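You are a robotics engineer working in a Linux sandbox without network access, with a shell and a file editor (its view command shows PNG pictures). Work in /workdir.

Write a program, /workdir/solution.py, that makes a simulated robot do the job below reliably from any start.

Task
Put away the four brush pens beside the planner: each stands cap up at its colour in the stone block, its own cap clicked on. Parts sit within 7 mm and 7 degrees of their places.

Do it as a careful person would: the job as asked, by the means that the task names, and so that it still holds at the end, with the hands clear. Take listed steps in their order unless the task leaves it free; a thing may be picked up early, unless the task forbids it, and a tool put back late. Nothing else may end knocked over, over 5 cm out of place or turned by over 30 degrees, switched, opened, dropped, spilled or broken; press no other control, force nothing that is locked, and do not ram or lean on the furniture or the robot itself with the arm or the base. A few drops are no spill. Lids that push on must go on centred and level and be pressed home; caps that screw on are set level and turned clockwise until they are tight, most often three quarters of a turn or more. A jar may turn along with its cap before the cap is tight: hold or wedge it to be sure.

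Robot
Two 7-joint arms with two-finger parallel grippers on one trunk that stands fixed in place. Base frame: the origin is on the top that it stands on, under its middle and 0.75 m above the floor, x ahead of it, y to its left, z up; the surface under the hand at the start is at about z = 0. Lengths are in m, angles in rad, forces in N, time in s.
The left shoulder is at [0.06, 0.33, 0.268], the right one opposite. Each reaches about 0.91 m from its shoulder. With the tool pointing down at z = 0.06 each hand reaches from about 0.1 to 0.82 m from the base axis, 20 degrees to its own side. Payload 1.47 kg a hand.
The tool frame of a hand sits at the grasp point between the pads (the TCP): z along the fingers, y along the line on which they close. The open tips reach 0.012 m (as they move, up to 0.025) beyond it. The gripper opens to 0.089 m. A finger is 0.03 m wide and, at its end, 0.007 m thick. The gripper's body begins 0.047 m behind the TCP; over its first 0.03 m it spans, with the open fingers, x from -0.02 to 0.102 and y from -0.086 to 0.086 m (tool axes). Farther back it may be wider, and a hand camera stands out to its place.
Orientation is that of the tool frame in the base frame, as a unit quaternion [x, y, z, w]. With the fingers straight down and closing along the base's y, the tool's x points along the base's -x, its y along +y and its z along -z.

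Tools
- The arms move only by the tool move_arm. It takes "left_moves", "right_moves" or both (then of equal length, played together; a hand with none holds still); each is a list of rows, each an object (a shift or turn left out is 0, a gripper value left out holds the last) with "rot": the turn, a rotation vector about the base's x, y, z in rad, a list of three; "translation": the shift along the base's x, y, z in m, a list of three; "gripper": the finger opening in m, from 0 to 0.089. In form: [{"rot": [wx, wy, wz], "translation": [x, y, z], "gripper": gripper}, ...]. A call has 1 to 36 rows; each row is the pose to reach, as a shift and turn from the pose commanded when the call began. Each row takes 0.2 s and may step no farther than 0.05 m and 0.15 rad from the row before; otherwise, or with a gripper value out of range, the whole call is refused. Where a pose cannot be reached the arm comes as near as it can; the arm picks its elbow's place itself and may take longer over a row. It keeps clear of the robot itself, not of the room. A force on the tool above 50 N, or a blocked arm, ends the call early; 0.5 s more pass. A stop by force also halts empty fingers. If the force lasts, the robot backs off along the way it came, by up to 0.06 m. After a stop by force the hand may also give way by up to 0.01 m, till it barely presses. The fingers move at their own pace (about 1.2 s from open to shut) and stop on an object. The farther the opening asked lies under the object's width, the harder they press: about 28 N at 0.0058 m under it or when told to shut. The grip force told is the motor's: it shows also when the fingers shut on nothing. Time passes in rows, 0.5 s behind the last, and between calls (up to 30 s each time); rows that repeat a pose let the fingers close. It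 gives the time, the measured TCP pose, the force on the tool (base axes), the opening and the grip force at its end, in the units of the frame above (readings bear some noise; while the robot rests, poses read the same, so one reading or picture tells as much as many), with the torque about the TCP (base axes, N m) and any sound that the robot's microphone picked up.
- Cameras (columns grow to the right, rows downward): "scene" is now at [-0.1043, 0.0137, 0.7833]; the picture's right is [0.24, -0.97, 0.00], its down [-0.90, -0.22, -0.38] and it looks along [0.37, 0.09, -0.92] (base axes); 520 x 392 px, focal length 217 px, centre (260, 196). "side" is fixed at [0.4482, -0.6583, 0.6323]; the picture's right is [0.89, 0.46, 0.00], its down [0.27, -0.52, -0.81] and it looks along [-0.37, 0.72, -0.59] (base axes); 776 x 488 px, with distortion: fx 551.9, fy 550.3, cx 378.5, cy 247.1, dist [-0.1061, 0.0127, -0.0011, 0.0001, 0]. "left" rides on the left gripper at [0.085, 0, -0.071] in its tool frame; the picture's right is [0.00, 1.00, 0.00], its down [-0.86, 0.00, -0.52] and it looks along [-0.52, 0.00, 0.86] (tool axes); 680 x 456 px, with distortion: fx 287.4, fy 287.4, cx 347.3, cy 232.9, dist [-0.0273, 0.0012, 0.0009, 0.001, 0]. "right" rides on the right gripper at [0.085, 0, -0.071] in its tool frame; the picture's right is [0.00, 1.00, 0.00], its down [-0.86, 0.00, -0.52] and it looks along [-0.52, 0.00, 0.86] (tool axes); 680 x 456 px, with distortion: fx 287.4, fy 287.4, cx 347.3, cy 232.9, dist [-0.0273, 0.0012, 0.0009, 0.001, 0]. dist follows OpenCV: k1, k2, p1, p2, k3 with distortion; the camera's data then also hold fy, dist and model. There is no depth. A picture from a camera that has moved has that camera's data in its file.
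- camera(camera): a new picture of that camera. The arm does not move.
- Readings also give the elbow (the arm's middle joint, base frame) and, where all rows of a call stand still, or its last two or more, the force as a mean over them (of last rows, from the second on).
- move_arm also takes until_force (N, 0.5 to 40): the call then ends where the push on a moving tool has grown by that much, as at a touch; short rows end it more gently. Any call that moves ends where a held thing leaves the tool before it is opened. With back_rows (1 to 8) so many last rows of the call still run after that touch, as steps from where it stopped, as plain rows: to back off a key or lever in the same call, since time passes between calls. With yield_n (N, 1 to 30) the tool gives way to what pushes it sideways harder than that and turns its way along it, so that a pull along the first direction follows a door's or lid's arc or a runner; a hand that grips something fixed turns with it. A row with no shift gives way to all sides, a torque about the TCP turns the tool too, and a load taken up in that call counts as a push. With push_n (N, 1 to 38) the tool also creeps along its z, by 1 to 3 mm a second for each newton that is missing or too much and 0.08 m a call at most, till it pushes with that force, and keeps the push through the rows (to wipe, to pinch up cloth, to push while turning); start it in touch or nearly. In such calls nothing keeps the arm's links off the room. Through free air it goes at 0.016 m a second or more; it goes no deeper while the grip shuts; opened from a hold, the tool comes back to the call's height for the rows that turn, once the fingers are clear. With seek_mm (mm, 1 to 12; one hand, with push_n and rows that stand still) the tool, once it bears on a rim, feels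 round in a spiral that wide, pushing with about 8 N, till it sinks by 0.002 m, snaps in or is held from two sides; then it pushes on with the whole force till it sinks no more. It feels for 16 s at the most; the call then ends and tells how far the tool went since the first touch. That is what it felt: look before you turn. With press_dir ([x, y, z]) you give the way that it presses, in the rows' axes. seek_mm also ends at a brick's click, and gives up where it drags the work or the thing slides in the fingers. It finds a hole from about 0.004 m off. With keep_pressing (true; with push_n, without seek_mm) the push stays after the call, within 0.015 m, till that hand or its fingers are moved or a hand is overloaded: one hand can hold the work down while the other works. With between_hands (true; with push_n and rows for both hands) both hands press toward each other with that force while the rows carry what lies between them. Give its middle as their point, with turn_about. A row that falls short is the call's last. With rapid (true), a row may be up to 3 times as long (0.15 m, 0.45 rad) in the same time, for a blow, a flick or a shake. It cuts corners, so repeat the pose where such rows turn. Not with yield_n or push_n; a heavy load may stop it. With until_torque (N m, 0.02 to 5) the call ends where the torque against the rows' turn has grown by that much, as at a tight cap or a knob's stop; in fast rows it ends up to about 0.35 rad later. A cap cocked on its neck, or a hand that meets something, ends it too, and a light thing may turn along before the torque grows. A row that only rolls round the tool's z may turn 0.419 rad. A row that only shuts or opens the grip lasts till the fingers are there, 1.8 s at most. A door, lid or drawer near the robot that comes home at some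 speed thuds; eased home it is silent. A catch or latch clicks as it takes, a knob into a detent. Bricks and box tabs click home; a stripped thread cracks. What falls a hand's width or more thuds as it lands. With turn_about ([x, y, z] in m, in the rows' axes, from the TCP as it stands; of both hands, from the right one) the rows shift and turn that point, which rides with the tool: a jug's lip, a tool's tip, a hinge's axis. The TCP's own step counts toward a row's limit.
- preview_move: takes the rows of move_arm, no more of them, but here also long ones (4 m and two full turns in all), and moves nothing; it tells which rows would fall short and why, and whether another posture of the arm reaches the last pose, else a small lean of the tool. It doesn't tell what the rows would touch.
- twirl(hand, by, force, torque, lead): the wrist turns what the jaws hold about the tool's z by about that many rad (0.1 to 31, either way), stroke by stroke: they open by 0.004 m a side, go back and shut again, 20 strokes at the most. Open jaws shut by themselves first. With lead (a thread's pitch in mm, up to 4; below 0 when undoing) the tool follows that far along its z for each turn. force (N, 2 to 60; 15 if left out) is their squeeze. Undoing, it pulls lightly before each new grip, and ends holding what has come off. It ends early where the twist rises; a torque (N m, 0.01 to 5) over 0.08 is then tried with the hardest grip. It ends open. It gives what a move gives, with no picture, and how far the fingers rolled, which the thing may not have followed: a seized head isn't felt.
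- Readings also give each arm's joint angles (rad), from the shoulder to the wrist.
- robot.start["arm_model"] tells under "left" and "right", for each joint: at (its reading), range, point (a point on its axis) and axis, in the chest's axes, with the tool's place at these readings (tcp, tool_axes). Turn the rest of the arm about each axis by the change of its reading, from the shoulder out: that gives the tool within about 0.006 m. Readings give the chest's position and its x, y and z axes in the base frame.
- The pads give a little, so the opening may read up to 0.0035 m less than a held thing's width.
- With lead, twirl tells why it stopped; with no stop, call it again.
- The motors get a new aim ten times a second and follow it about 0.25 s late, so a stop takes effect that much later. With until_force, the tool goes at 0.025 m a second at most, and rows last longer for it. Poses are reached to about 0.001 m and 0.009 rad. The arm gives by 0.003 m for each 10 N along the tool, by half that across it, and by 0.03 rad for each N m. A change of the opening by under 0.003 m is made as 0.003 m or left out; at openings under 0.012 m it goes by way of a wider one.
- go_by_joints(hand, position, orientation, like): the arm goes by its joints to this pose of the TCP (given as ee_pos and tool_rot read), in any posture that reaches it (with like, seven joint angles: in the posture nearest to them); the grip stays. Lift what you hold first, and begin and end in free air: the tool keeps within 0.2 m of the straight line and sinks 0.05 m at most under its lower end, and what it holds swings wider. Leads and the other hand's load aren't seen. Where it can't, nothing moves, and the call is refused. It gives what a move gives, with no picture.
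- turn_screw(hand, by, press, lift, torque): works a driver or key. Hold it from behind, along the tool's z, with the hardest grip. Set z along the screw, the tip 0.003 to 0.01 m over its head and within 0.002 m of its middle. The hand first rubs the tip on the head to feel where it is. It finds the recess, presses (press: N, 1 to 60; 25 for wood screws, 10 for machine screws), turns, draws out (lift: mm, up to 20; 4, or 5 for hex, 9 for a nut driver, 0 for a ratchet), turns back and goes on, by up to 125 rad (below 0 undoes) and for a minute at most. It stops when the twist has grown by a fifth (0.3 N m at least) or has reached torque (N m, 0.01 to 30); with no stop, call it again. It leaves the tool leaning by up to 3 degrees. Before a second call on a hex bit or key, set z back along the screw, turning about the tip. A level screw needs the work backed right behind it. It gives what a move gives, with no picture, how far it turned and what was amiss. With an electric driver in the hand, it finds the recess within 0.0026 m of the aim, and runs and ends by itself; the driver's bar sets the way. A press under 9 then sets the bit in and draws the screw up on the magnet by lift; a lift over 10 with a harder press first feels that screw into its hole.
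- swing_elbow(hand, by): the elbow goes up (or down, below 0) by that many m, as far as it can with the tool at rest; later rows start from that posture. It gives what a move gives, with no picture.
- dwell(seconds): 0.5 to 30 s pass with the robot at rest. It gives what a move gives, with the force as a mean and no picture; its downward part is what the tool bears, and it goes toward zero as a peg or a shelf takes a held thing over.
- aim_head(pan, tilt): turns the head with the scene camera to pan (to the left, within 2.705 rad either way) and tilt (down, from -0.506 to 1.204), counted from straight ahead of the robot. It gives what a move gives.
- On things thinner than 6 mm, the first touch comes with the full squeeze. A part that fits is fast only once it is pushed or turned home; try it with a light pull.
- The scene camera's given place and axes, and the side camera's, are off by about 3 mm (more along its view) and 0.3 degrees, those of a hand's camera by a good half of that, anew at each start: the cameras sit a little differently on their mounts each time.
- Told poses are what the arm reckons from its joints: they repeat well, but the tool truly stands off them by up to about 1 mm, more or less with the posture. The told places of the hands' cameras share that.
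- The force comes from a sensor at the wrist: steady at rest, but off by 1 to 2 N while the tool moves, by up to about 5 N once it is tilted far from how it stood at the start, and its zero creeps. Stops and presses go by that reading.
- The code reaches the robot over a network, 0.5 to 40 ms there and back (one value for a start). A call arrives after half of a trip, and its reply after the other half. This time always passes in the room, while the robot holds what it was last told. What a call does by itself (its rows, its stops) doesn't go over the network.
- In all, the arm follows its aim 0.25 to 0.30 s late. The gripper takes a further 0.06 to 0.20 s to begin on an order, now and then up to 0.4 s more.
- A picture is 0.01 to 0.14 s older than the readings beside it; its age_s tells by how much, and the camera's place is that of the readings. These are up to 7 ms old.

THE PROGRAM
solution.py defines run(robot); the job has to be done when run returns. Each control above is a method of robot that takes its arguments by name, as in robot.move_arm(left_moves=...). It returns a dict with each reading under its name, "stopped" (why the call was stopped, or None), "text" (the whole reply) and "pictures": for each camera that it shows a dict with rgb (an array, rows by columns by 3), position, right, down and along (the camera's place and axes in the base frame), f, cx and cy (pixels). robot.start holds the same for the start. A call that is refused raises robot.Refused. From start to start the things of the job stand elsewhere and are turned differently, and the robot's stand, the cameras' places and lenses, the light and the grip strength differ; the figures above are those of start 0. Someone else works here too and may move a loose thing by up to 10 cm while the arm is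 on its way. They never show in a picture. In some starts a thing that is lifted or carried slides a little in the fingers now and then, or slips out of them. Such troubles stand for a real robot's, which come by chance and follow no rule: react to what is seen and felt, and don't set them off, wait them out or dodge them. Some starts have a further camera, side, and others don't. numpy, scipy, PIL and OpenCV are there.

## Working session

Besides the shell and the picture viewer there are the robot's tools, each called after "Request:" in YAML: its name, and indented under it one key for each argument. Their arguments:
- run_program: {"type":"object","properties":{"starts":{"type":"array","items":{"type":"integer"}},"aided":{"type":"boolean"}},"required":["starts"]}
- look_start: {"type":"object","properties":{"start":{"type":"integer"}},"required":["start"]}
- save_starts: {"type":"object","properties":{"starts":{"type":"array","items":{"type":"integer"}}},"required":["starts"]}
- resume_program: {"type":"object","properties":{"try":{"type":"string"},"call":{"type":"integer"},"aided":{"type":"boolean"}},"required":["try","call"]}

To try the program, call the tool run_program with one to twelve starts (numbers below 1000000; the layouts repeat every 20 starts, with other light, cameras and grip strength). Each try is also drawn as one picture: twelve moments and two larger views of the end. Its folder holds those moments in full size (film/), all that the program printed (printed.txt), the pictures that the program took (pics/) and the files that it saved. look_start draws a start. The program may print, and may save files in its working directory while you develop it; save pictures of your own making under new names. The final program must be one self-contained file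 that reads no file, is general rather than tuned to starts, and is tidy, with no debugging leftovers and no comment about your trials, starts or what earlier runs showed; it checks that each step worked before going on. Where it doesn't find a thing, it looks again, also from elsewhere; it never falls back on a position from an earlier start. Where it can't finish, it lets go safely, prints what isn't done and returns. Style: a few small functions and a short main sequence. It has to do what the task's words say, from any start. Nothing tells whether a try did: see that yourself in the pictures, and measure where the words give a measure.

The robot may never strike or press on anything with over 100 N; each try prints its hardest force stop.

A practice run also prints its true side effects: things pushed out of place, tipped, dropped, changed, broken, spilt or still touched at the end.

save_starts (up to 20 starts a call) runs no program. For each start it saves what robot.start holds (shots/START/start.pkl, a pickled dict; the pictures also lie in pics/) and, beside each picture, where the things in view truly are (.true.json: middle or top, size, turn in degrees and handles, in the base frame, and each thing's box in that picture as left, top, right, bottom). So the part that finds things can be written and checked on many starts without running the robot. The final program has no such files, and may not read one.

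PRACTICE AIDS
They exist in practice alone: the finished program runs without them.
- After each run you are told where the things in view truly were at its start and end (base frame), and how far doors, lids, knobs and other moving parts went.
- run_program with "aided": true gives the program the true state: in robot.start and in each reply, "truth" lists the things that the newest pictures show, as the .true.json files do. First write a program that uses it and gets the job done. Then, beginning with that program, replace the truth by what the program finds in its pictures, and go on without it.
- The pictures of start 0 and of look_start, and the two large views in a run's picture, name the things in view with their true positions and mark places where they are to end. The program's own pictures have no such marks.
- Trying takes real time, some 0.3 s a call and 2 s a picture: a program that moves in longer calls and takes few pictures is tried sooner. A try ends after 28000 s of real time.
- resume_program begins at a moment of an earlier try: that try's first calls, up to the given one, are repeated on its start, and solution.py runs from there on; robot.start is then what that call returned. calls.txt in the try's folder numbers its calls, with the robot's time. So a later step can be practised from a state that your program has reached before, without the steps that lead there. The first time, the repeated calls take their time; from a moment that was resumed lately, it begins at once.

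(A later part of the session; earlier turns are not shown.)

```bash
cd /workdir && cat src/c_see.py
```

```text
# ---------------------------------------------------------------- seeing

COLOURS = {"ochre": (160, 115, 35), "sand": (205, 175, 150), "sage": (100, 115, 80), "rose": (150, 100, 105)}
CAP_TINTS = np.array([[0.92, 0.3, -0.75], [1.13, 0.69, 0.46], [0.41, 0.2, -0.14], [0.78, 0.1, -0.02]])  # log(body / collar)
PEN_TEAL = 0.166  # from the butt to the brush
PEN_OUTLINE = 0.001 * np.array([[-3, 0, 30, 138, 142, 153, 166, 178], [0, 8, 9.5, 9.5, 8.3, 7.8, 4.5, 0]])  # along, width
NECK = 0.157  # the height of a standing pen's plain part, above its lettering
CAP_COLLAR = 0.0175  # the teal part at the mouth
SWATCH_OFFSET, SWATCH_HALF = 0.0268, np.array([0.0146, 0.011])


@dataclass(eq=False)
class Rod:
    """A pen or a cap; its axis runs from the butt to the tip, or from the closed end to the mouth."""
    kind: str
    middle: np.ndarray
    axis: np.ndarray
    costs: np.ndarray = 0.0  # how badly each of the colours fits it
    colour: str = None


@dataclass
class Block:
    middle: np.ndarray  # of the row of holes, on the top
    angle: float
    costs: np.ndarray  # how badly each of the colours has fitted each swatch so far

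    def __post_init__(self):
        self.row, self.side = heading(self.angle), heading(self.angle - np.pi / 2)
        places = linear_sum_assignment(self.costs.T)[1]
        self.holes = {colour: self.middle + HOLE_ROW[k] * self.row for colour, k in zip(COLOURS, places)}


def sample(pic, points):
    """The picture's colours at a grid of points in space; black where they are out of view."""
    rel = points - pic["position"]
    depth = np.maximum(rel @ pic["along"], 1e-3)
    x, y = rel @ pic["right"] / depth, rel @ pic["down"] / depth
    k1, k2, p1, p2, k3 = pic.get("dist", np.zeros(5))
    r2 = np.minimum(x * x + y * y, 4.0)
    radial = 1 + r2 * (k1 + r2 * (k2 + r2 * k3))
    u = pic["f"] * (x * radial + 2 * p1 * x * y + p2 * (r2 + 2 * x * x)) + pic["cx"] - 0.5
    v = pic.get("fy", pic["f"]) * (y * radial + p1 * (r2 + 2 * y * y) + 2 * p2 * x * y) + pic["cy"] - 0.5
    return cv2.remap(pic["rgb"].astype(np.float32), u.astype(np.float32), v.astype(np.float32), cv2.INTER_LINEAR)


def grid(origin, first, along_first, second, along_second):
    """Points of a plane, indexed by the steps along its first and its second direction."""
    return origin + along_first[:, None, None] * first + along_second[None, :, None] * second


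def top_view(pic, centre, half, pitch):
    steps = np.arange(-half, half, pitch)
    points = grid(centre, heading(0), steps, heading(np.pi / 2), steps)
    return sample(pic, points), points


def teal(rgb):
    """From 0 to 1: how surely a colour is that of the barrels."""
    excess = (np.minimum(rgb[..., 1], rgb[..., 2]) - rgb[..., 0]) / (rgb.max(-1) + 15)
    return np.clip((excess - 0.07) / 0.09, 0, 1)


def chroma(rgb):
    logs = np.log(np.asarray(rgb, float) + 8)
    return logs - logs.mean(-1, keepdims=True)


def colour_costs(rgb):
    return np.linalg.norm(chroma(rgb) - chroma(list(COLOURS.values())), axis=1)


def centre_line(pic, middle, axis, side, half, reach=0.008):
    """Shift and turn a line, within the plane of axis and side, onto the middle of the teal band near it."""
    along, across = np.arange(-half, half, 0.001), np.arange(-reach, reach + 1e-6, 0.0004)
    for _ in range(3):
        band = teal(sample(pic, grid(middle, axis, along, side, across)))
        full = band.sum(1) * 0.0004 > 0.004
        if full.sum() < 0.3 * len(along):
            return None
        offsets, stations = band[full] @ across / band[full].sum(1), along[full]
        weights = np.ones(len(stations))
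        for _ in range(4):
            slope, offset = np.polyfit(stations, offsets, 1, w=weights)
            weights = 1 / np.hypot(1, (offsets - slope * stations - offset) / 0.0003)
        middle, axis, side = middle + offset * side, unit(axis + slope * side), unit(side - slope * axis)
    return middle, axis


def strip(pic, origin, axis, along, reach):
    """The colours on a band along a line, turned to face the camera, in steps of 0.5 mm across."""
    side = unit(np.cross(axis, origin - pic["position"]))
    return sample(pic, grid(origin, axis, along, side, np.arange(-reach, reach + 1e-6, 0.0005)))


def teal_run(rgb):
    """The last row of the stretch in which the middle of a strip is teal."""
    total = np.cumsum(teal(rgb).max(1) - 0.75)
    return np.argmax(total - np.minimum.accumulate(total))


def dark_widths(rgb):
    """How wide the dark band down the middle of a strip is in each row; its narrower side counts."""
    red, middle = rgb[..., 0] + 5, rgb.shape[1] // 2
    dark = np.clip((0.8 - red / np.percentile(red, 85, axis=1, keepdims=True)) / 0.3, 0, 1)
    halves = [np.maximum.accumulate(half[:, -16:], axis=1) for half in (dark[:, :middle], dark[:, :middle:-1])]
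    return np.minimum(*halves).sum(1) * 0.001


def match_pen(pic, middle, axis):
    """The uncapped pen on this line, if there is one: a dark band of a pen's outline, teal but for the brush.
    One end may be marred by a neighbour."""
    along = np.arange(-200, 201) * 0.001
    rgb = strip(pic, middle, axis, along, 0.016)
    rows = dark_widths(rgb), teal(rgb[:, 26:39]).max(1), ~rgb[:, [20, 44]].any(-1).all(1)
    fits = []
    for way, scale in itertools.product((1, -1), np.arange(0.96, 1.17, 0.02)):
        reach = round(102 * scale)
        stations = PEN_LENGTH / 2 + way * along[200 - reach:201 + reach] / scale
        barrel = (stations > -0.002) & (stations < PEN_TEAL)
        width, tint, unseen = (sliding_window_view(row, len(stations)) for row in rows)
        misfit = np.minimum(np.abs(width / scale - np.interp(stations, *PEN_OUTLINE)) / 0.003, 1) + np.abs(tint - barrel) / 2
        misfit[unseen] = 1.5
        ends = [misfit[:, np.abs(stations - end) < 0.012].mean(1) for end in (0, PEN_TEAL)]
        total = misfit[:, barrel].mean(1) + np.min(ends, 0) + 0.3 * np.max(ends, 0)
        fits.append((total.min(), way, along[total.argmin() + reach], unseen[total.argmin(), 5:-5].any()))
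    total, way, shift, cut_off = min(fits)
    return Rod("pen", middle + shift * axis, way * axis) if total < 1.0 and not cut_off else None


def pen_at(pic, middle, axis):
    line = centre_line(pic, middle, axis, np.cross(UP, axis), 0.06)
    return line and match_pen(pic, *line)


def cap_at(pic, collar):
    """The cap whose teal collar is here, if a body of one of the four colours joins it."""
    core = slice(15, 34)

    def view(angle, near, far):
        return strip(pic, collar, -heading(angle), np.arange(near, far, 0.001), 0.012)

    def stands_out(angle):
        logs = np.log(view(angle, 0.014, 0.052) + 8)
        profile = logs[:20].mean(0)
        around = [profile[:6].mean(0), profile[-6:].mean(0), logs[-4:, core].mean((0, 1))]
        contrast = np.minimum([np.linalg.norm(profile[core] - other, axis=1).mean() for other in around], 0.6)
        return contrast.min() + 0.2 * contrast.mean() - 2 * np.linalg.norm(logs[:20, core].std(0), axis=1).mean()

    def sharpness(angle):
        logs = np.log(view(angle, -0.004, 0.034) + 8)
        return sum(np.square(np.diff(part.mean(0), axis=0)).sum() for part in (logs[:9], logs[16:]))

    rough = max(np.radians(np.arange(0, 360, 5)), key=stands_out)
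    angle = max(rough + np.radians(np.arange(-10, 10.1, 0.5)), key=sharpness)
    body, band = view(angle, 0.015, 0.034)[:, core], view(angle, -0.004, 0.004)[:, core]
    matt = np.argsort(body[..., 2].mean(0))[:7]
    tint = np.log(body[:, matt].mean((0, 1)) + 8) - np.log(band[:, matt].mean((0, 1)) + 8)
    costs = np.linalg.norm(tint - CAP_TINTS, axis=1)
    in_view = view(angle, -0.012, 0.042).any(-1).all()
    if not in_view or stands_out(rough) < 0.15 or costs.min() > 0.4 or teal(body).mean() > 0.1 or teal(band).mean() < 0.5:
        return None
    return Rod("cap", collar - (CAP_LENGTH - CAP_COLLAR) / 2 * heading(angle), heading(angle), costs)


def longest_line(points):
    """The middle and direction of the narrow band that holds the most of these points."""
    def crowd(angle):
        counts, edges = np.histogram((points - points.mean(0)) @ heading(angle), 200, (-0.2, 0.2))
        counts = np.convolve(counts, np.ones(5), "same")
        return counts.max(), angle, edges[counts.argmax()] + 0.001

    _, angle, offset = max(crowd(angle) for angle in np.radians(np.arange(180)))
    near = np.abs((points - points.mean(0)) @ heading(angle) - offset) < 0.007
    return np.median(points[near], axis=0), heading(angle + np.pi / 2), near


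def off_pens(points, pens):
    """Those of the points that lie on none of the pens."""
    for pen in pens:
        along = (points - pen.middle) @ pen.axis
        across = np.linalg.norm(points - pen.middle - along[:, None] * pen.axis, axis=1)
        points = points[(np.abs(along) > PEN_LENGTH / 2 + 0.004) | (across > 0.007)]
    return points


def find_rods(pic, centre, half, pitch=0.001):
    """The loose pens and caps around centre, taken to lie at its height."""
    rgb, points = top_view(pic, centre, half, pitch)
    mask = ndimage.binary_closing(ndimage.gaussian_filter(teal(rgb), 0.0008 / pitch) > 0.5, iterations=2)
    labels, _ = ndimage.label(mask & (points[..., 0] < DESK_DEPTH))
    blobs = [points[box][labels[box] == label] for label, box in enumerate(ndimage.find_objects(labels), 1)]
    pens = []
    for blob in sorted(blobs, key=len, reverse=True):
        blob = off_pens(blob, pens)
        while 200e-6 < len(blob) * pitch ** 2 < 6000e-6:
            middle, axis, near = longest_line(blob)
            pens += filter(None, [pen_at(pic, middle, axis)])
            blob = off_pens(blob[~near], pens)
    rests = [off_pens(blob, pens) for blob in blobs]
    collars = [rest for rest in rests if 40e-6 < len(rest) * pitch ** 2 < 500e-6 and np.linalg.norm(rest.std(0)) < 0.011]
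    rods = pens + [cap_at(pic, collar.mean(0)) for collar in collars]
    return [rod for rod in rods if rod and rod.middle[0] < DESK_DEPTH]


def block_template(angle, pitch):
    steps = np.arange(-0.11, 0.11 + 1e-6, pitch)
    points = grid(np.zeros(3), heading(0), steps, heading(np.pi / 2), steps)
    along, across = points @ heading(angle), points @ heading(angle - np.pi / 2)
    local = np.abs(along[..., None] - HOLE_ROW).min(-1)
    shade = np.where((np.abs(along) < 0.093) & (np.abs(across - 0.007) < 0.0355), 1.0, 0.5)
    shade[(local < SWATCH_HALF[0]) & (np.abs(across - SWATCH_OFFSET) < SWATCH_HALF[1])] = 0.4
    shade[np.hypot(local, across) < 0.008] = 0.3
    return shade.astype(np.float32), ((np.abs(along) < 0.097) & (np.abs(across - 0.007) < 0.038)).astype(np.float32)


def edge_offsets(pic, spots, outward, reach, brightness):
    """How far from each spot, along its direction, the picture brightens fastest, and how fast."""
    steps = np.arange(-reach, reach, 0.0002)
    profiles = brightness(sample(pic, spots[:, None] + steps[:, None] * outward[:, None]), axis=-1)
    rise = ndimage.gaussian_filter1d(profiles, 3, order=1)
    return steps[rise.argmax(1)], rise.max(1)


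def mount_error(pic, hand):
    """How far a hand's camera truly sits from its nominal place, in the tool frame, going by the open fingers."""
    spots, outward = [], []
    for side, edge in itertools.product((1, -1), FINGER_EDGES):
        start, end = (edge + [0, hand.width / 2, 0]) * [1, side, 1]
        spots += list(np.linspace(start, end, 12))
        outward += [side * unit(np.cross(start - CAMERA, end - start))] * 12
    spots, outward, error = np.array(spots), np.array(outward), np.zeros(3)
    for reach in (0.006, 0.003, 0.002):
        offsets, _ = edge_offsets(pic, hand.pos + (spots - error) @ hand.rot.T, outward @ hand.rot.T, reach, np.max)
        error += least_squares(lambda v: (outward @ v + offsets) / 0.0003, np.zeros(3), loss="cauchy").x
    return error


def fit_swatches(pic, middle, angle):
    """Move the block's pose onto the edges of its swatches; also tells what share of them agrees."""
    steps = np.linspace(-0.8, 0.8, 9)
    sides = [((sign, t), (sign, 0)) for sign in (-1, 1) for t in steps]
    sides += [(spot[::-1], normal[::-1]) for spot, normal in sides]
    spots = np.array([[x, SWATCH_OFFSET] + SWATCH_HALF * spot for x in HOLE_ROW for spot, _ in sides])
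    normals = np.array([normal for _ in HOLE_ROW for _, normal in sides])
    for reach in (0.005, 0.003, 0.002):
        axes = np.array([heading(angle), heading(angle - np.pi / 2)])
        arms, outward = spots @ axes, normals @ axes
        offsets, rise = edge_offsets(pic, middle + arms, outward, reach, np.min)
        rates = np.column_stack([outward[:, :2], np.cross(arms, outward)[:, 2], np.ones(len(spots))])
        fit = least_squares(lambda v: rates @ v - offsets, np.zeros(4), loss="cauchy", f_scale=0.0004,
                            x_scale=[1, 1, 20, 1], gtol=1e-14)
        middle, angle = middle + [*fit.x[:2], 0], angle + fit.x[2]
    return middle, angle, np.mean((np.abs(fit.fun) < 0.0007) & (rise > 0.8))


def block_guesses(pic, centre, half, pitch=0.002):
    """The likeliest poses of the block around centre, each also shifted by one hole."""
    rgb, points = top_view(pic, np.array([*centre[:2], BLOCK_TOP]), half + 0.11, pitch)
    white = ndimage.gaussian_filter(rgb.min(-1), 0.7)
    found = []
    for angle in np.radians(np.arange(0, 360, 4)):
        template, mask = block_template(angle, pitch)
        scores = np.nan_to_num(cv2.matchTemplate(white, template, cv2.TM_CCOEFF_NORMED, mask=mask), posinf=0, neginf=0)
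        scores[scores > 1] = 0
        peak = np.unravel_index(scores.argmax(), scores.shape)
        found.append((scores.max(), angle, points[tuple(np.array(peak) + len(template) // 2)]))
    return [(middle + shift * heading(angle), angle)
            for _, angle, middle in sorted(found, key=lambda f: -f[0])[:5] for shift in (0, -0.045, 0.045)]


def find_block(pic, centre, half, known):
    """The block as this picture shows it, if it does; where it was last known to stand counts for something."""
    fits = [fit_swatches(pic, *guess) for guess in block_guesses(pic, centre, half)]
    if known:
        *pose, agreeing = fit_swatches(pic, known.middle, known.angle)
        fits.append((*pose, agreeing + 0.08))
    middle, angle, agreeing = max(fits, key=lambda fit: fit[2])
    if agreeing < 0.5:
        return None
    row, side = heading(angle), heading(angle - np.pi / 2)
    patches = [sample(pic, grid(middle + x * row + SWATCH_OFFSET * side, row, np.linspace(-0.012, 0.012, 13),
                                side, np.linspace(-0.008, 0.008, 9))) for x in HOLE_ROW]
    costs = np.minimum([colour_costs(np.median(patch, axis=(0, 1))) for patch in patches], 0.3)
    return Block(middle, angle, costs + (known.costs if known else 0))


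def triangulate(pics, points):
    """Where the sight lines from each picture's camera through its point come closest."""
    across = [np.eye(3) - np.outer(ray, ray) for ray in (unit(p - pic["position"]) for pic, p in zip(pics, points))]
    return np.linalg.solve(sum(across), sum(a @ pic["position"] for a, pic in zip(across, pics)))


def stereo_line(pics, lines, near):
    """The line in space that shows as each picture's (point, direction): its point nearest to near, and its axis."""
    normals = np.array([unit(np.cross(point - pic["position"], axis)) for pic, (point, axis) in zip(pics, lines)])
    axis = unit(np.cross(*normals))
    axis *= np.sign(axis @ lines[0][1])
    levels = [normal @ pic["position"] for normal, pic in zip(normals, pics)]
    return np.linalg.solve(np.vstack([normals, axis]), [*levels, axis @ near]), axis


def stereo_rod(pics, rods):
    """One rod in space from how it shows in two pictures."""
    if rods[0].kind == "cap":
        collars = [rod.middle + (CAP_LENGTH - CAP_COLLAR) / 2 * rod.axis for rod in rods]
        middle = triangulate(pics, collars) - (CAP_LENGTH - CAP_COLLAR) / 2 * rods[0].axis
        return Rod("cap", middle, unit(rods[0].axis + rods[1].axis), (rods[0].costs + rods[1].costs) / 2)
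    pen = match_pen(pics[0], *stereo_line(pics, [(rod.middle, rod.axis) for rod in rods], rods[0].middle))
    if pen:
        pen.costs = sum(pen_colour_costs(pic, pen) for pic in pics)
    return pen


def pen_colour_costs(pic, pen):
    """How badly each of the four colours fits the dots on a pen's barrel."""
    toward = unit(np.cross(pen.axis, np.cross(pic["position"] - pen.middle, pen.axis)))
    butt = pen.middle - PEN_LENGTH / 2 * pen.axis + 0.004 * toward
    patch = sample(pic, grid(butt, pen.axis, np.arange(0.027, 0.066, 0.0003),
                             np.cross(toward, pen.axis), np.arange(-0.003, 0.0031, 0.0003)))
    barrel = np.percentile(patch, 30, axis=0)
    extra = (patch - barrel).reshape(-1, 3)
    dots = extra[np.argsort(-extra[:, 0])[:len(extra) // 12]].mean(0)
    return np.linalg.norm(unit(dots) - unit(np.array(list(COLOURS.values())) - [45.0, 80.0, 85.0]), axis=1)


def held_pen(pic, hand, pen):
    """The pen in the tool frame, from where its two ends show; pen is how it was last known to sit there."""
    pivot = pen.middle - pen.axis * pen.middle[0] / pen.axis[0]
    line = centre_line(pic, hand.pos + hand.rot @ (pivot + [0.04, 0, 0]), hand.rot[:, 0], hand.rot[:, 1], 0.022)
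    if line is None:
        return None
    pivot[1] = hand.rot[:, 1] @ (line[0] - hand.pos)
    upper, lower = np.arange(0.02, 0.105, 0.0003), np.arange(-0.025, -0.125, -0.0005)
    last = teal_run(strip(pic, hand.pos + hand.rot @ pivot, hand.rot[:, 0], upper, 0.003))
    red = np.percentile(strip(pic, hand.pos + hand.rot @ pivot, hand.rot[:, 0], lower, 0.0025)[..., 0], 25, axis=1)
    rise = ndimage.gaussian_filter1d(np.log(red + 30), 3, order=1)
    butt = np.argmax(rise > 0.35 * rise.max())
    butt += np.argmax(rise[butt:butt + 10])
    if rise.max() < 0.04 or not 30 < last < len(upper) - 5:
        return None
    sights = [unit(pivot + [end, 0, 0] - hand.eye) for end in (lower[butt], upper[last])]
    return seat_pen(pivot, hand.eye, sights, [(-PEN_LENGTH / 2, -0.0043), (PEN_TEAL - PEN_LENGTH / 2, -0.002)])


def seat_pen(pivot, eye, sights, marks):
    """Slide and turn a pen through the pivot, between the pads, till its marks (along, outward) lie on the sights."""
    def pose(v):
        return pivot + v[0] * pitched(np.eye(3), v[1])[:, 0], pitched(np.eye(3), v[1])

    def misses(v):
        middle, rot = pose(v)
        return [np.cross(sight, middle + rot @ [along, 0, out] - eye)[1] * 1e3
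                for sight, (along, out) in zip(sights, marks)]

    middle, rot = pose(least_squares(misses, [0.0, 0.0]).x)
    return Rod("pen", middle, rot[:, 0])


def upright_line(pic, hole):
    """How the neck of the pen that stands in this hole shows: a point and a direction."""
    middle = np.array([*hole[:2], NECK])
    return centre_line(pic, middle, UP, unit(np.cross(UP, middle - pic["position"])), 0.015, reach=0.013)
```

```bash
cd /workdir && cat src/d_paths.py src/e_job.py src/z_dev.py build.sh ld.py
```

```text
# ---------------------------------------------------------------- paths

FIXED_POSTS = [[0, 0, 0.055, 0, 0.14], [-0.03, 0, 0.035, 0, 0.9], [1.58, 0, 1.0, 0, 0.16]]  # x, y, radius, bottom, top
HOVER, DEPTH = 0.035, 0.03  # of a pen's butt: over its hole, and in it when it is let go
ENTRY = 0.05  # of a cap over its seat, clear of the brush
OPEN_AIR = np.array([0.38, 0.0, 0.28])
ASIDES = [(-0.04, 0.04), (0.07, 0.0), (-0.07, 0.0)]  # pairs of places from which a rod may be measured


@dataclass
class Grip:
    lean: float
    roll: float
    opening: float
    merit: float


GRIPS = [Grip(0, 0, 0.027, 1.0), Grip(-0.2, 0, 0.027, 0.4), Grip(0.2, 0, 0.027, 0.4)]
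GRIPS += [Grip(lean, roll, 0.022, 0.15) for lean in (0, -0.2, 0.2) for roll in (-0.13, 0.13)]


def posts_of(block):
    centre = block.middle + 0.007 * block.side
    posts = [[*(centre + s * block.row)[:2], 0.036, 0, BLOCK_TOP] for s in np.linspace(-0.06, 0.06, 5)]
    return posts + [[*(centre + s * block.row + t * block.side)[:2], 0.012, 0, BLOCK_TOP]
                    for s in (-0.083, 0.083) for t in (-0.026, 0.026)]


def facing(block, rot):
    """The tool's place at which its camera sees the block's swatches past the fingers and what they hold."""
    target = block.middle + 0.085 * (block.side @ rot[:, 1]) * rot[:, 1]
    return target - rot @ (CAMERA + 0.33 * unit(GAZE + [0.12, 0, 0.07]))


def grasp_pose(rod, grip):
    """Tool place and axes that take a rod by the fingers' ends, just above what it lies on."""
    rot = pitched(frame(rod.axis, -UP), grip.lean, grip.roll)
    shift = 0.0 if rod.kind == "pen" else -0.004
    raised = 0.0007 + 0.015 * abs(grip.lean) + (grip.opening / 2 + 0.008) * abs(grip.roll)
    return rod.middle + shift * rod.axis - (FINGER_REACH - RADIUS[rod.kind] + raised) * rot[:, 2], rot


def grasp_path(rod, grip, asides):
    """Entry, on the way, the two looks, above, halfway down, grasp."""
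    pos, rot = grasp_pose(rod, grip)
    look = pos + 0.085 * UP + (0.025 if rod.kind == "pen" else 0) * rot[:, 0]
    entry = look + [0.4, 0.4, 1.0] * (OPEN_AIR - look)
    high = [entry, (entry + look) / 2, *(look + aside * rot[:, 1] for aside in asides), pos + 0.085 * UP]
    return [(at, rot, WIDE) for at in high] + [(at, rot, grip.opening) for at in (pos + 0.04 * UP, pos)]


def upright_pose(held, angle, end):
    """Tool place and axes, facing this way, at which a held pen has its butt, or a cap its mouth, down at end."""
    way, length = (1, PEN_LENGTH) if held.kind == "pen" else (-1, CAP_LENGTH)
    rot = frame(way * UP, heading(angle)) @ frame(held.axis, UP).T
    return end + length / 2 * UP - rot @ held.middle, rot


def pen_path(block, hole, held, angle):
    """Look at the block, on the way, ready, backed off, above the hole, in the hole."""
    above, rot = upright_pose(held, angle, hole + HOVER * UP)
    inside, tilted = above - (HOVER + DEPTH) * UP, pitched(frame(UP, heading(angle)), -np.pi / 4)
    look, ready = facing(block, tilted), above + 0.04 * UP - 0.02 * heading(angle)
    return [(look, tilted, 0.01), ((look + ready) / 2, pitched(rot, -np.pi / 8), 0.01), (ready, rot, 0.02),
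            (inside - 0.025 * heading(angle), rot, 0.02), (above, rot, 0.02), (inside, rot, 0.02)]


def cap_path(block, hole, held, angle):
    """Look at the block, on the way, the two looks at the pen, above the tip, pressed home."""
    home, rot = upright_pose(held, angle, np.array([*hole[:2], CAPPED_TOP - CAP_LENGTH]))
    tilted = frame(-heading(angle), -UP)
    look, ready = facing(block, tilted), home + 0.045 * UP - 0.04 * heading(angle)
    return [(look, tilted, 0.013), ((look + ready) / 2, pitched(rot, np.pi / 4), 0.013),
            (ready - 0.03 * rot[:, 1], rot, 0.013), (ready + 0.03 * rot[:, 1], rot, 0.013),
            (home + ENTRY * UP, rot, 0.022), (home, rot, 0.022)]


# ---------------------------------------------------------------- the job

WORK_MIDDLE = np.array([0.3, 0.0, 0.0055])
LOOKOUTS = [(0.3, 0.03), (0.42, -0.18), (0.42, 0.18), (0.3, -0.3), (0.3, 0.3), (0.45, -0.42), (0.45, 0.42), (0.22, -0.1)]
PARKED = np.array([1.3, -0.2, -2.3, 1.85, -0.15, 1.4, -1.0])  # hand and elbow outward, the shoulder's bulge backward
CAP_PROBES = [0, 0.003, -0.003, 0.006, -0.006, 0]  # ahead, in case the cap has shifted in the fingers
PEN_PROBES = 0.003 * np.array([[0, 0], [1, 0], [-1, 0], [0, 1], [0, -1], [2, 0], [-2, 0]])  # ahead and aside, to find a hole
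ATTEMPTS = 14


def nearest(rods, like, within):
    """The rod of the same kind that lies nearest to a given one, if it is near enough."""
    rods = [rod for rod in rods if rod.kind == like.kind and np.linalg.norm(rod.middle - like.middle) < within]
    return min(rods, key=lambda rod: np.linalg.norm(rod.middle - like.middle), default=None)


def in_tool(hand, rod):
    return Rod(rod.kind, (rod.middle - hand.pos) @ hand.rot, rod.axis @ hand.rot)


def name_colours(rods, colours):
    """Give each of the colours to the rod that it fits, all of them at once."""
    for rod in rods:
        rod.colour = None
    columns = [list(COLOURS).index(colour) for colour in colours]
    costs = np.array([rod.costs[columns] for rod in rods]).reshape(len(rods), len(columns))
    for i, k in zip(*linear_sum_assignment(costs)):
        rods[i].colour = colours[k]


class Job:
    def __init__(self, robot):
        self.hands = [Hand(robot, "left"), Hand(robot, "right")]
        self.hand, self.route, self.block, self.loose = self.hands[0], None, None, []
        self.to_do = {"pen": list(COLOURS), "cap": list(COLOURS)}
        self.tries = dict.fromkeys(COLOURS, 0)

    # ---- getting about

    def other(self, hand):
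        return self.hands[hand is self.hands[0]]

    def posts(self, hand, but=None):
        """All that an arm has to keep clear of, as upright cylinders."""
        posts = FIXED_POSTS + [[*each.base[:2], 0.06, 0, 0.3] for each in self.hands]
        posts += [[*self.other(hand).base[:2], 0.07, 0.22, 0.6]]
        if self.block:
            posts += posts_of(self.block)
            posts += [[*hole[:2], 0.007, 0, CAPPED_TOP] for colour, hole in self.block.holes.items()
                      if colour not in self.to_do["pen"] + [but]]
        return np.array(posts)

    def park(self, hand):
        if np.abs(hand.joints - PARKED).max() > 0.2:
            hand.travel(PARKED, self.posts(hand))

    def call_on(self, hand):
        """Give one hand the desk to itself."""
        self.park(self.other(hand))
        self.hand = hand

    # ---- finding

    def overlook(self, spot):
        """Look down on the desk from above a spot; notes the block and gives what seems to lie about."""
        hand, rot = self.hands[int(spot[1] < 0)], pitched(frame(-heading(0), -UP), 0.5)
        rating, _, joints = hand.plan([[(np.array([*spot, 0.44]) - rot @ CAMERA, rot, WIDE)]], self.posts(hand))
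        if rating <= 0:
            return []
        self.call_on(hand)
        hand.travel(joints, self.posts(hand))
        pic = hand.picture()
        self.block = find_block(pic, spot, 0.28, self.block) or self.block
        return sorted(find_rods(pic, WORK_MIDDLE, 0.6), key=lambda rod: rod.middle[1])

    def confirm(self, rod):
        """Take a close look at what seems to be a rod; gives it back if it is one."""
        try:
            self.inspect(rod, within=0.035)
            self.hand.go(*self.route[0])
            return rod
        except Trouble:
            self.recover()

    def survey(self):
        """Look from one place after another till all that is left to do is found; then tell the colours."""
        known, self.loose = self.loose, []
        for spot in LOOKOUTS:
            for rod in self.overlook(spot):
                if self.block and not nearest(self.loose, rod, 0.025):
                    rod = nearest(known, rod, 0.015) or self.confirm(rod)
                    if rod and not nearest(self.loose, rod, 0.012):
                        self.loose.append(rod)
            found = {kind: [rod for rod in self.loose if rod.kind == kind] for kind in self.to_do}
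            if all(len(found[kind]) >= len(self.to_do[kind]) for kind in found):
                break
        if self.block is None:
            raise Trouble("the block is not to be seen")
        for kind, rods in found.items():
            name_colours(rods, self.to_do[kind])

    def take_on(self, kind, colour):
        """The loose rod of a kind and colour; from here on it is no longer known to lie where it was found."""
        for rod in self.loose:
            if (rod.kind, rod.colour) == (kind, colour):
                self.loose.remove(rod)
                return rod
        raise Trouble(f"the {colour} {kind} is not to be seen")

    def choose_grasp(self, rod):
        options = []
        for grip, hand in itertools.product(GRIPS, self.hands):
            if options and max(option[0] for option in options) >= 0.7 * grip.merit:
                break
            routes = [grasp_path(rod, grip, asides) for asides in ASIDES]
            rating, index, joints = hand.plan(routes, self.posts(hand), HALF_LENGTH[rod.kind])
            options.append((rating * grip.merit, hand, grip, routes[index], joints))
        rating, *choice = max(options, key=lambda option: option[0])
        if rating <= 0:
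            raise Trouble(f"no hand can take the {rod.kind} at {rod.middle.round(2)}")
        return choice

    def inspect(self, rod, within):
        """Bring a hand over a rod and measure it from two places; gives the grip that will take it."""
        for _ in range(3):
            hand, grip, self.route, joints = self.choose_grasp(rod)
            self.call_on(hand)
            hand.travel(joints, self.posts(hand))
            pics = []
            for pose in self.route[2:4]:
                hand.go(*pose)
                pics.insert(0, hand.picture())
            views = [nearest(find_rods(pic, rod.middle, 0.16, 0.0007), rod, within + 0.008) for pic in pics]
            found = None not in views and stereo_rod(pics, views)
            if not found or not nearest([found], rod, within) or not -0.005 < found.middle[2] < 0.07:
                break
            settled = np.linalg.norm(found.middle - rod.middle) < 0.02 and found.axis @ rod.axis > 0.98
            rod.middle, rod.axis, rod.costs = found.middle, found.axis, found.costs
            if settled:
                return grip
            hand.go(*self.route[0])
        raise Trouble(f"the {rod.kind} is not where it was")

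    # ---- handling

    def pick(self, rod):
        """Take a rod up; gives how it sits in the hand."""
        grip, hand = self.inspect(rod, within=0.012), self.hand
        flat = abs(rod.axis[2]) < 0.05
        if flat:
            rod.axis = unit(rod.axis * [1, 1, 0])
        pos, rot = grasp_pose(rod, grip)
        hand.go(pos + 0.085 * UP, rot, grip.opening)
        hand.go(pos + 0.02 * UP, rot)
        if hand.move(pos - 0.006 * UP, rot, step=0.0015, until_force=2.5)["stopped"]:
            if hand.pos[2] > pos[2] + 0.005:
                raise Trouble(f"something lies in the way of the fingers at the {rod.kind}")
            if flat:
                rod.middle[2] += hand.pos[2] - pos[2] + 0.0007
            hand.move(hand.pos + 0.0005 * UP)
        hand.move(grip=0.0)
        held = in_tool(hand, rod)
        held.middle[1] = 0
        self.route[-1] = hand.pos, hand.rot, grip.opening
        hand.go(pos + 0.085 * UP)
        hand.go(self.route[0][0])
        hand.keep_hold()
        return held

    def bearings(self, kind, colour):
        """The ways a hand may face at a hole; to cap a pen it must see it with no other in line."""
        beside = [np.linalg.norm(hole - self.block.holes[colour]) < 0.1
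                  for other, hole in self.block.holes.items() if other not in self.to_do["pen"] + [colour]]
        return [angle for angle in np.radians(np.arange(70, 300, 10))
                if kind == "pen" or not any(beside) or abs(heading(angle) @ self.block.row) < 0.75]

    def approach(self, held, colour, make_path):
        """Carry a rod to the block, find the block anew and turn the rod upright in front of its hole."""
        hand = self.hand
        for _ in range(3):
            hole, angles = self.block.holes[colour], self.bearings(held.kind, colour)
            paths = [make_path(self.block, hole, held, angle) for angle in angles]
            rating, index, joints = hand.plan(paths, self.posts(hand, but=colour))
            if rating <= 0:
                raise Trouble(f"the {hand.name} hand cannot reach the {colour} hole")
            hand.travel(joints, self.posts(hand), HALF_LENGTH[held.kind])
            hand.keep_hold()
            block = find_block(hand.picture(), self.block.middle, 0.12, self.block)
            if block is None:
                break
            self.block = block
            if np.linalg.norm(self.block.holes[colour] - hole) < 0.01:
                path = make_path(self.block, self.block.holes[colour], held, angles[index])
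                hand.go(*path[2][:2])
                return path, angles[index]
        raise Trouble("the block is not where it was")

    def stand(self, colour):
        held = self.pick(self.take_on("pen", colour))
        path, angle = self.approach(held, colour, pen_path)
        hand, hole = self.hand, self.block.holes[colour]
        for _ in range(4):
            hand.keep_hold()
            held = held_pen(hand.picture(), hand, held)
            if not held:
                raise Trouble("the pen is not to be seen in the fingers")
            above, rot = upright_pose(held, angle, hole + HOVER * UP)
            if np.linalg.norm(above - hand.pos) < 0.003:
                break
            hand.go(above, rot)
        rim = hole - hand.rot @ (held.middle - PEN_LENGTH / 2 * held.axis)
        for ahead, aside in PEN_PROBES:
            spot = rim + ahead * heading(angle) + aside * heading(angle + np.pi / 2)
            hand.go(spot + 0.006 * UP)
            hand.move(spot - DEPTH * UP, step=0.002, until_force=8)
            hand.keep_hold()
            if hand.pos[2] < rim[2] - 0.01:
                break
            hand.go(hand.pos + 0.005 * UP)
        else:
            raise Trouble("the pen does not enter its hole")
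        hand.move(grip=0.02)
        self.to_do["pen"].remove(colour)
        hand.go(hand.pos - 0.025 * heading(angle))
        hand.go(hand.pos + 0.06 * UP - 0.02 * heading(angle))
        hand.go(*path[0][:2])

    def lean(self, path, hole):
        """How far the neck of a standing pen is off its hole, as seen from two places."""
        pics = []
        for pose in path[2:4]:
            self.hand.go(*pose[:2])
            pics.append(self.hand.picture())
        lines, upright = [upright_line(pic, hole) for pic in pics], np.array([*hole[:2], NECK])
        lean = None if None in lines else stereo_line(pics, [(point, UP) for point, _ in lines], upright)[0] - upright
        if lean is None or np.linalg.norm(lean) > 0.01:
            raise Trouble("the pen is not to be seen in its hole")
        return lean

    def click(self, seat):
        """Push a cap that is over its pen down onto its seat, harder each time; tells whether it clicked."""
        for force in (10, 16, 24):
            if "snap" in self.hand.move(seat - 0.012 * UP, step=0.002, until_force=force)["text"]:
                return True
        return False

    def cap(self, colour):
        held = self.pick(self.take_on("cap", colour))
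        path, angle = self.approach(held, colour, cap_path)
        hand, hole, (home, rot, _) = self.hand, self.block.holes[colour], path[-1]
        for ahead in CAP_PROBES:
            lean, seat = self.lean(path, hole), home + ahead * heading(angle)
            entry = seat + 1.2 * lean + ENTRY * UP
            hand.go(entry - 0.03 * heading(angle), rot)
            hand.go(entry)
            hand.picture()
            hand.keep_hold()
            caught = hand.move(entry - 0.034 * UP, step=0.002, until_force=2.5)["stopped"]
            if not caught and self.click(seat + 0.6 * lean):
                break
            hand.go(np.array([*hand.pos[:2], entry[2]]))
            hand.go(entry - 0.03 * heading(angle))
        else:
            raise Trouble("the cap does not go onto its pen")
        hand.move(grip=0.022)
        self.to_do["cap"].remove(colour)
        hand.go(hand.pos - 0.04 * heading(angle))
        hand.go(*path[0][:2])

    def recover(self):
        """Draw the hand out from among the things, and lay what it holds back where that came from."""
        hand = self.hand
        if hand.holds():
            hand.move(hand.pos + 0.05 * UP)
        hand.move(hand.pos - 0.045 * hand.rot[:, 2])
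        hand.move(hand.pos + max(0.3 - hand.pos[2], 0) * UP)
        if hand.holds():
            pos, rot, opening = self.route[-1]
            hand.travel(hand.plan([self.route], self.posts(hand))[2], self.posts(hand), held=0.09)
            hand.go(*self.route[4][:2])
            hand.move(pos, rot, step=0.004, until_force=2)
            hand.move(grip=opening)
            hand.go(*self.route[4][:2])
            hand.go(*self.route[0])
        hand.move(grip=WIDE)

    def crowding(self, colour):
        """How near the loose things of a colour lie to the other colours' holes."""
        return min((np.linalg.norm(rod.middle - hole) for rod in self.loose if rod.colour == colour
                    for other, hole in self.block.holes.items() if other != colour), default=1)

    def work(self):
        self.survey()
        for colour in sorted(self.to_do["cap"], key=lambda colour: (self.tries[colour] // 3, self.crowding(colour))):
            self.tries[colour] += 1
            if colour in self.to_do["pen"]:
                self.stand(colour)
            self.cap(colour)


def run(robot):
    job = Job(robot)
    for attempt in range(ATTEMPTS):
        try:
            job.work()
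            break
        except Trouble as trouble:
            print(f"Trying again: {trouble}.")
            job.recover()
    for hand in job.hands:
        job.park(hand)
    for kind, colours in job.to_do.items():
        if colours:
            print(f"Not done: {kind} of {', '.join(colours)}.")


# ======== dev only
import sys, pickle, traceback
np.set_printoptions(precision=4, suppress=True, linewidth=200)
LOG = []
def _truth(o):
    t = o.get('truth')
    if isinstance(t, dict): t = t['things']
    return {x['name']: x for x in t if 'brush pen' in x['name'] or 'pen cap' in x['name'] or 'block' in x['name']} if t else None
class Recorder:
    def __init__(s, robot): s._r = robot; s.start = robot.start; s.Refused = robot.Refused; s.n = 0
    def __getattr__(s, name):
        f = getattr(s._r, name)
        def call(**kw):
            fr = sys._getframe(1); st = []
            while fr: st.append(fr.f_code.co_name); fr = fr.f_back
            e = dict(call=name, stack=[x for x in st[::-1] if not x.startswith(('_', '<', 'run'))], kw={k: v for k, v in kw.items() if 'moves' not in k})
            e['hand'] = kw.get('hand') or kw.get('camera') or ('left' if 'left_moves' in kw else 'right')
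            try: o = f(**kw)
            except s.Refused as r:
                e['refused'] = str(r); LOG.append(e); raise
            s.n += 1; e['n'] = s.n
            e['reply'] = {k: v for k, v in o.items() if k != 'truth'}; e['truth'] = _truth(o); LOG.append(e)
            return o
        return call
def _wrap(name):
    f = globals()[name]
    def g(*a, **k):
        r = f(*a, **k)
        def plain(x):
            if isinstance(x, (Rod, Block)): return {k: (v.copy() if hasattr(v, 'copy') else v) for k, v in vars(x).items()}
            if isinstance(x, Hand): return dict(pos=x.pos.copy(), rot=x.rot.copy(), width=x.width, name=x.name)
            if isinstance(x, (list, tuple)): return [plain(y) for y in x]
            return x
        LOG.append(dict(fn=name, args=plain(a), kwargs=k, result=plain(r))); return r
    globals()[name] = g
for _n in ['find_rods', 'find_block', 'stereo_rod', 'pen_colour_costs', 'held_pen', 'held_cap', 'upright_line', 'stereo_line', 'in_tool']:
    if _n in globals(): _wrap(_n)
ATTEMPTS = 5
TRUE_COLOURS = True
_pcc = pen_colour_costs
def pen_colour_costs(pic, pen):
    r = _pcc(pic, pen); T = {}
    for e in LOG: T.update(e.get('truth') or {})
    if not TRUE_COLOURS or not T: return r
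    return np.array([np.linalg.norm(np.array(T[c + ' brush pen']['centre']) - pen.middle) * 20 if c + ' brush pen' in T else 9 for c in COLOURS])
_print = print
def print(*a):
    LOG.append(dict(note=' '.join(map(str, a)))); _print(sum('n' in e for e in LOG), *a)
_run = run
def run(robot):
    LOG.append(dict(call='start', stack=[], truth=_truth(robot.start), reply={k: v for k, v in robot.start.items() if k not in ('truth', 'pictures')}))
    try: _run(Recorder(robot))
    except Exception: print(traceback.format_exc()[-700:])
    finally: pickle.dump(LOG, open('log.pkl', 'wb'))
#!/bin/bash
cd /workdir
cat src/a_head.py src/b_arm.py src/c_see.py src/d_paths.py src/e_job.py > sol.py
cp sol.py solution.py
if [ "$1" = dev ]; then cat src/z_dev.py >> solution.py; fi
python3 -m py_compile solution.py && wc -l solution.py
import pickle,sys,glob,os
for f in ['a_head','b_arm','c_see','d_paths','e_job']: exec(open(f'/workdir/src/{f}.py').read())
exec(open('/workdir/devlib.py').read())
import vis0
def load(p): return pickle.load(open(f'/workdir/runs/{p}/log.pkl','rb'))
def toRod(d): return None if d is None else Rod(d['kind'],d['middle'].copy(),d['axis'].copy(),d['colour'])
def montage(ims,cols=2,sc=1,out='v/a.png',labels=None):
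    a=[]
    for i,im in enumerate(ims):
        if isinstance(im,dict): im=im['rgb']
        im=np.ascontiguousarray(np.clip(im,0,255).astype(np.uint8)[...,::-1])
        im=cv2.resize(im,None,fx=sc,fy=sc,interpolation=cv2.INTER_AREA if sc<1 else cv2.INTER_CUBIC)
        cv2.putText(im,str(labels[i] if labels else i),(3,14),0,.5,(0,0,255),1); a.append(im)
    H=max(x.shape[0] for x in a); W=max(x.shape[1] for x in a)
    a=[np.pad(x,((0,H-x.shape[0]+1),(0,W-x.shape[1]+1),(0,0))) for x in a]
    while len(a)%cols: a.append(a[0]*0)
    cv2.imwrite(out,np.vstack([np.hstack(a[i:i+cols]) for i in range(0,len(a),cols)]))
def world_of(L):
    T={}
    for e in L:
        if e.get('truth'):
            for k,v in e['truth'].items(): T.setdefault(k,v)
    return true_world(T)
def old_data():
    D=[]
    for r in ['008_start2','008_start3']:
        L=load(r); blk,rods=world_of(L)
        D+=[(r,e['args'],rods) for e in L if e.get('fn')=='find_rods']
    for n in range(20):
        blk,rods=true_world(start_truth(n)); P=FakeRobot(n).start['pictures']
        D+=[(f's{n}{h[0]}',(P[h],WORK_MIDDLE,0.6),rods) for h in ('left','right')]
    return D
def swap(s,start,end,new):
    i=s.index(start); j=s.index(end,i); return s[:i]+new+s[j:]
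def edit(f,*pairs):
    s=open(f).read()
    for a,b in pairs:
        assert a in s,(f,a); s=s.replace(a,b)
    open(f,'w').write(s)
def replace_def(f,start,end,new):
    s=swap(open(f).read(),start,end,new); open(f,'w').write(s)
def calls_of(run,fn):
    """(n, entry, truth so far) for the logged calls of a function"""
    T={}; n=0; out=[]
    for e in load(run):
        n=e.get('n',n); T={**T,**(e.get('truth') or {})}
        if e.get('fn')==fn: out.append((n,e,T))
    return out
def project(pic,p):
    rel=p-pic['position']; d=rel@pic['along']
    return np.array([pic['f']*(rel@pic['right'])/d+pic['cx'],pic['f']*(rel@pic['down'])/d+pic['cy']])
def lying(T):
    return {k:v for k,v in T.items() if ('brush pen' in k or 'pen cap' in k) and v['centre'][2]<0.07}
def runs(*pre): return sorted(r for r in os.listdir('runs') if r.startswith(pre) and os.path.exists(f'runs/{r}/log.pkl'))
def get_pic(run,n): return list([e for e in load(run) if e.get('n')==n][0]['reply']['pictures'].values())[0]
_load=load
def load(run):
    """runs before 013 placed the camera differently: put that right"""
    L=_load(run)
    if run>='013' or run<'011': return L
    class H: pass
    pose={}; eye={}; at={}
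    for e in L:
        if e.get('call') in ('move_arm','go_by_joints') and 'reply' in e:
            h=e['hand']; r=e['reply']; x=H(); x.pos=np.array(r[h+'_ee_pos']); x.rot=Rotation.from_quat(r[h+'_tool_rot']).as_matrix(); x.width=r[h+'_width']; pose[h]=x
        if e.get('call')=='camera':
            h=e['hand']; x=pose[h]; pic=e['reply']['pictures'][h]
            if h not in eye: eye[h]=CAMERA+mount_error({**pic,'position':x.pos+x.rot@CAMERA},x)
            pic['position']=at[id(pic['rgb'])]=x.pos+x.rot@eye[h]
        def fix(a):
            if isinstance(a,dict) and 'rgb' in a: a['position']=at[id(a['rgb'])]
            elif isinstance(a,list): [fix(b) for b in a]
        if 'fn' in e: fix(e['args'])
    return L
```

```bash
cd /workdir && ./build.sh dev && ls runs | tail -20 && cat show.py ev_cap.py ev_slide.py
```

```text
1019 solution.py
002_start1
003_start0
004_start1
005_start1
006_start16
007_start16
008_start2
008_start3
009_start2
009_start3
010_start2
010_start3
011_start2
011_start4
011_start5
011_start6
012_start6
012_start7
012_start8
012_start9
# usage: show.py run from to [from to ...] - compact listing of a log (mm)
exec(open('ld.py').read())
L=load(sys.argv[1]); R=list(map(int,sys.argv[2:])) or [0,10**6]; n=0; T={}; W={}
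f=lambda v,k=1:' '.join(f'{x:.{k}f}' for x in np.ravel(v))
def true_holes():
    b=T['stone pen block']; row=heading(np.radians(b['yaw'])); mid=np.array(b['centre'])-0.007*np.cross(row,UP); mid[2]=BLOCK_TOP
    return mid+HOLE_ROW[:,None]*row
for e in L:
    n=e.get('n',n); T.update(e.get('truth') or {})
    if not any(a<=n<=b for a,b in zip(R[::2],R[1::2])): continue
    if 'note' in e: print('NOTE',e['note'])
    elif 'fn' in e:
        r=e['result']
        if e['fn']=='find_rods': print('   rods',[(x['kind'],f(1e3*x['middle'][:2],0)) for x in r])
        elif e['fn']=='find_block': print('   block',r and 'err '+f(1e3*(r['middle']-true_holes().mean(0))))
        elif isinstance(r,dict): print('  ',e['fn'],f(1e3*r['middle']),'|',f(r['axis'],3))
        elif e['fn'] not in('pen_colour_costs','upright_line'): print('  ',e['fn'],None if r is None else [f(1e3*x) for x in r])
        elif r is None: print('  ',e['fn'],None)
    elif e['call']!='start':
        h=e['hand']; r=e.get('reply')
        if r is None: print('refused',e['refused'][:150]); continue
        if e['call']=='camera': print(n,'pic',h[0],e['stack'][-2:-1]); continue
        p=np.array(r[h+'_ee_pos']); rot=Rotation.from_quat(r[h+'_tool_rot']).as_matrix(); x=''
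        near=[(np.linalg.norm(v['centre']-p),k,v) for k,v in (e.get('truth') or {}).items() if 'block' not in k]
        for d,k,v in sorted(near,key=lambda a:a[0])[:2]:
            if d<.045: x+=f" [{k[:2]}{'c' if 'cap' in k else 'p'} tool {f(1e3*(v['centre']-p)@rot)} tilt {v['tilt']}]"
        snd=[l for l in r['text'].split('\n') if 'heard' in l]
        print(n,e['call'][:2],h[0],[s for s in e['stack'] if s not in('move','go','swing')][-1:],f(1e3*p),'w',f(1e3*r[h+'_width']),'F',f(r[h+'_wrist_force']),('STOP '+r['stopped'][15:60]) if r['stopped'] else '',x,*snd)
exec(open('ld.py').read())
f=lambda v,k=1:' '.join(f'{x:5.{k}f}' for x in np.ravel(v))
for run in runs(*sys.argv[1:]):
    T={}; L=load(run); st=None
    for i,e in enumerate(L):
        T.update(e.get('truth') or {})
        if e.get('fn')=='stereo_line' and abs(e['result'][0][2]-NECK)<1e-3: st=e['result'][0]; hole=e['args'][2]; out=[]
        if st is not None and e.get('call')=='move_arm' and e['kw'].get('until_force')==3:
            h=e['hand']; r=e['reply']; p=np.array(r[h+'_ee_pos']); rot=Rotation.from_quat(r[h+'_tool_rot']).as_matrix()
            pre=[x for x in L[:i] if x.get('call')=='move_arm'][-1]; TT={}
            for x in L[:i]: TT.update(x.get('truth') or {})
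            blk,_=true_world(TT); c=min(blk.holes,key=lambda c:np.linalg.norm((blk.holes[c]-st)[:2])); H=blk.holes[c]
            pc=np.array(TT[c+' brush pen']['centre']); lean=(pc-H)*[1,1,0]/(0.102-0.034)
            neck=H+lean*(NECK-.034); tip=H+lean*(.191-.034); cap=np.array(TT[c+' pen cap']['centre'])
            ax=rot[:,[2,1]]
            nxt=[]
            for x in L[i+1:]:
                if x.get('call')=='move_arm':
                    if 'cap' not in x['stack'] or 'recover' in x['stack']: break
                    if x['kw'].get('until_force'): nxt.append(f"{x['kw']['until_force']}N:{x['reply'][h+'_ee_pos'][2]*1e3:.0f}"+('*' if 'snap' in x['reply']['text'] else ''))
            print(run[4:],e['n'],h[0],c[:3],'| holeerr',f((hole-H)@ax*1e3),'| neckerr',f((st-neck)@ax*1e3),'| tiplean',f((tip-H)@ax*1e3),'| cap-tip',f((cap-tip)@ax*1e3),'tilt',TT[c+' pen cap']['tilt'],f"z {p[2]*1e3:.0f}",'STOP' if r['stopped'] else '',*nxt); st=None
exec(open('ld.py').read())
f=lambda v,k=1:' '.join(f'{x:5.{k}f}' for x in np.ravel(v))
for run in runs(*sys.argv[1:]):
    last=None
    for e in load(run):
        if e.get('call') not in('move_arm','go_by_joints') or 'reply' not in e: continue
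        h=e['hand']; r=e['reply']; p=np.array(r[h+'_ee_pos']); rot=Rotation.from_quat(r[h+'_tool_rot']).as_matrix(); w=r[h+'_width']
        if r['stopped'] and 'left the tool' in r['stopped']: print(run[4:],e['n'],'SLIP',last and last[0],f(p*1e3,0),e['stack'][-3:])
        if not .007<w<.016: last=None; continue
        near=sorted([(np.linalg.norm(v['centre']-p),k,v) for k,v in (e.get('truth') or {}).items() if 'block' not in k],key=lambda a:a[0])
        if not near or near[0][0]>.05: continue
        _,k,v=near[0]; c=(v['centre']-p)@rot*1e3; tt=np.degrees(np.arccos(abs(rot[2,0]))); dt=min(v['tilt'],180-v['tilt'])-tt
        if last and last[0]==k and (np.abs(c-last[1]).max()>1.8 or abs(dt-last[2])>2.5 or abs(w-last[3])>.0003): print(run[4:],e['n'],k,f(last[1]),'->',f(c),f'tilt {last[2]:.0f}->{dt:.0f} w {last[3]*1e3:.1f}->{w*1e3:.1f}',[s for s in e['stack'] if s not in('move','go','swing')][-1],e['kw'].get('until_force',''))
        last=k,c,dt,w
```

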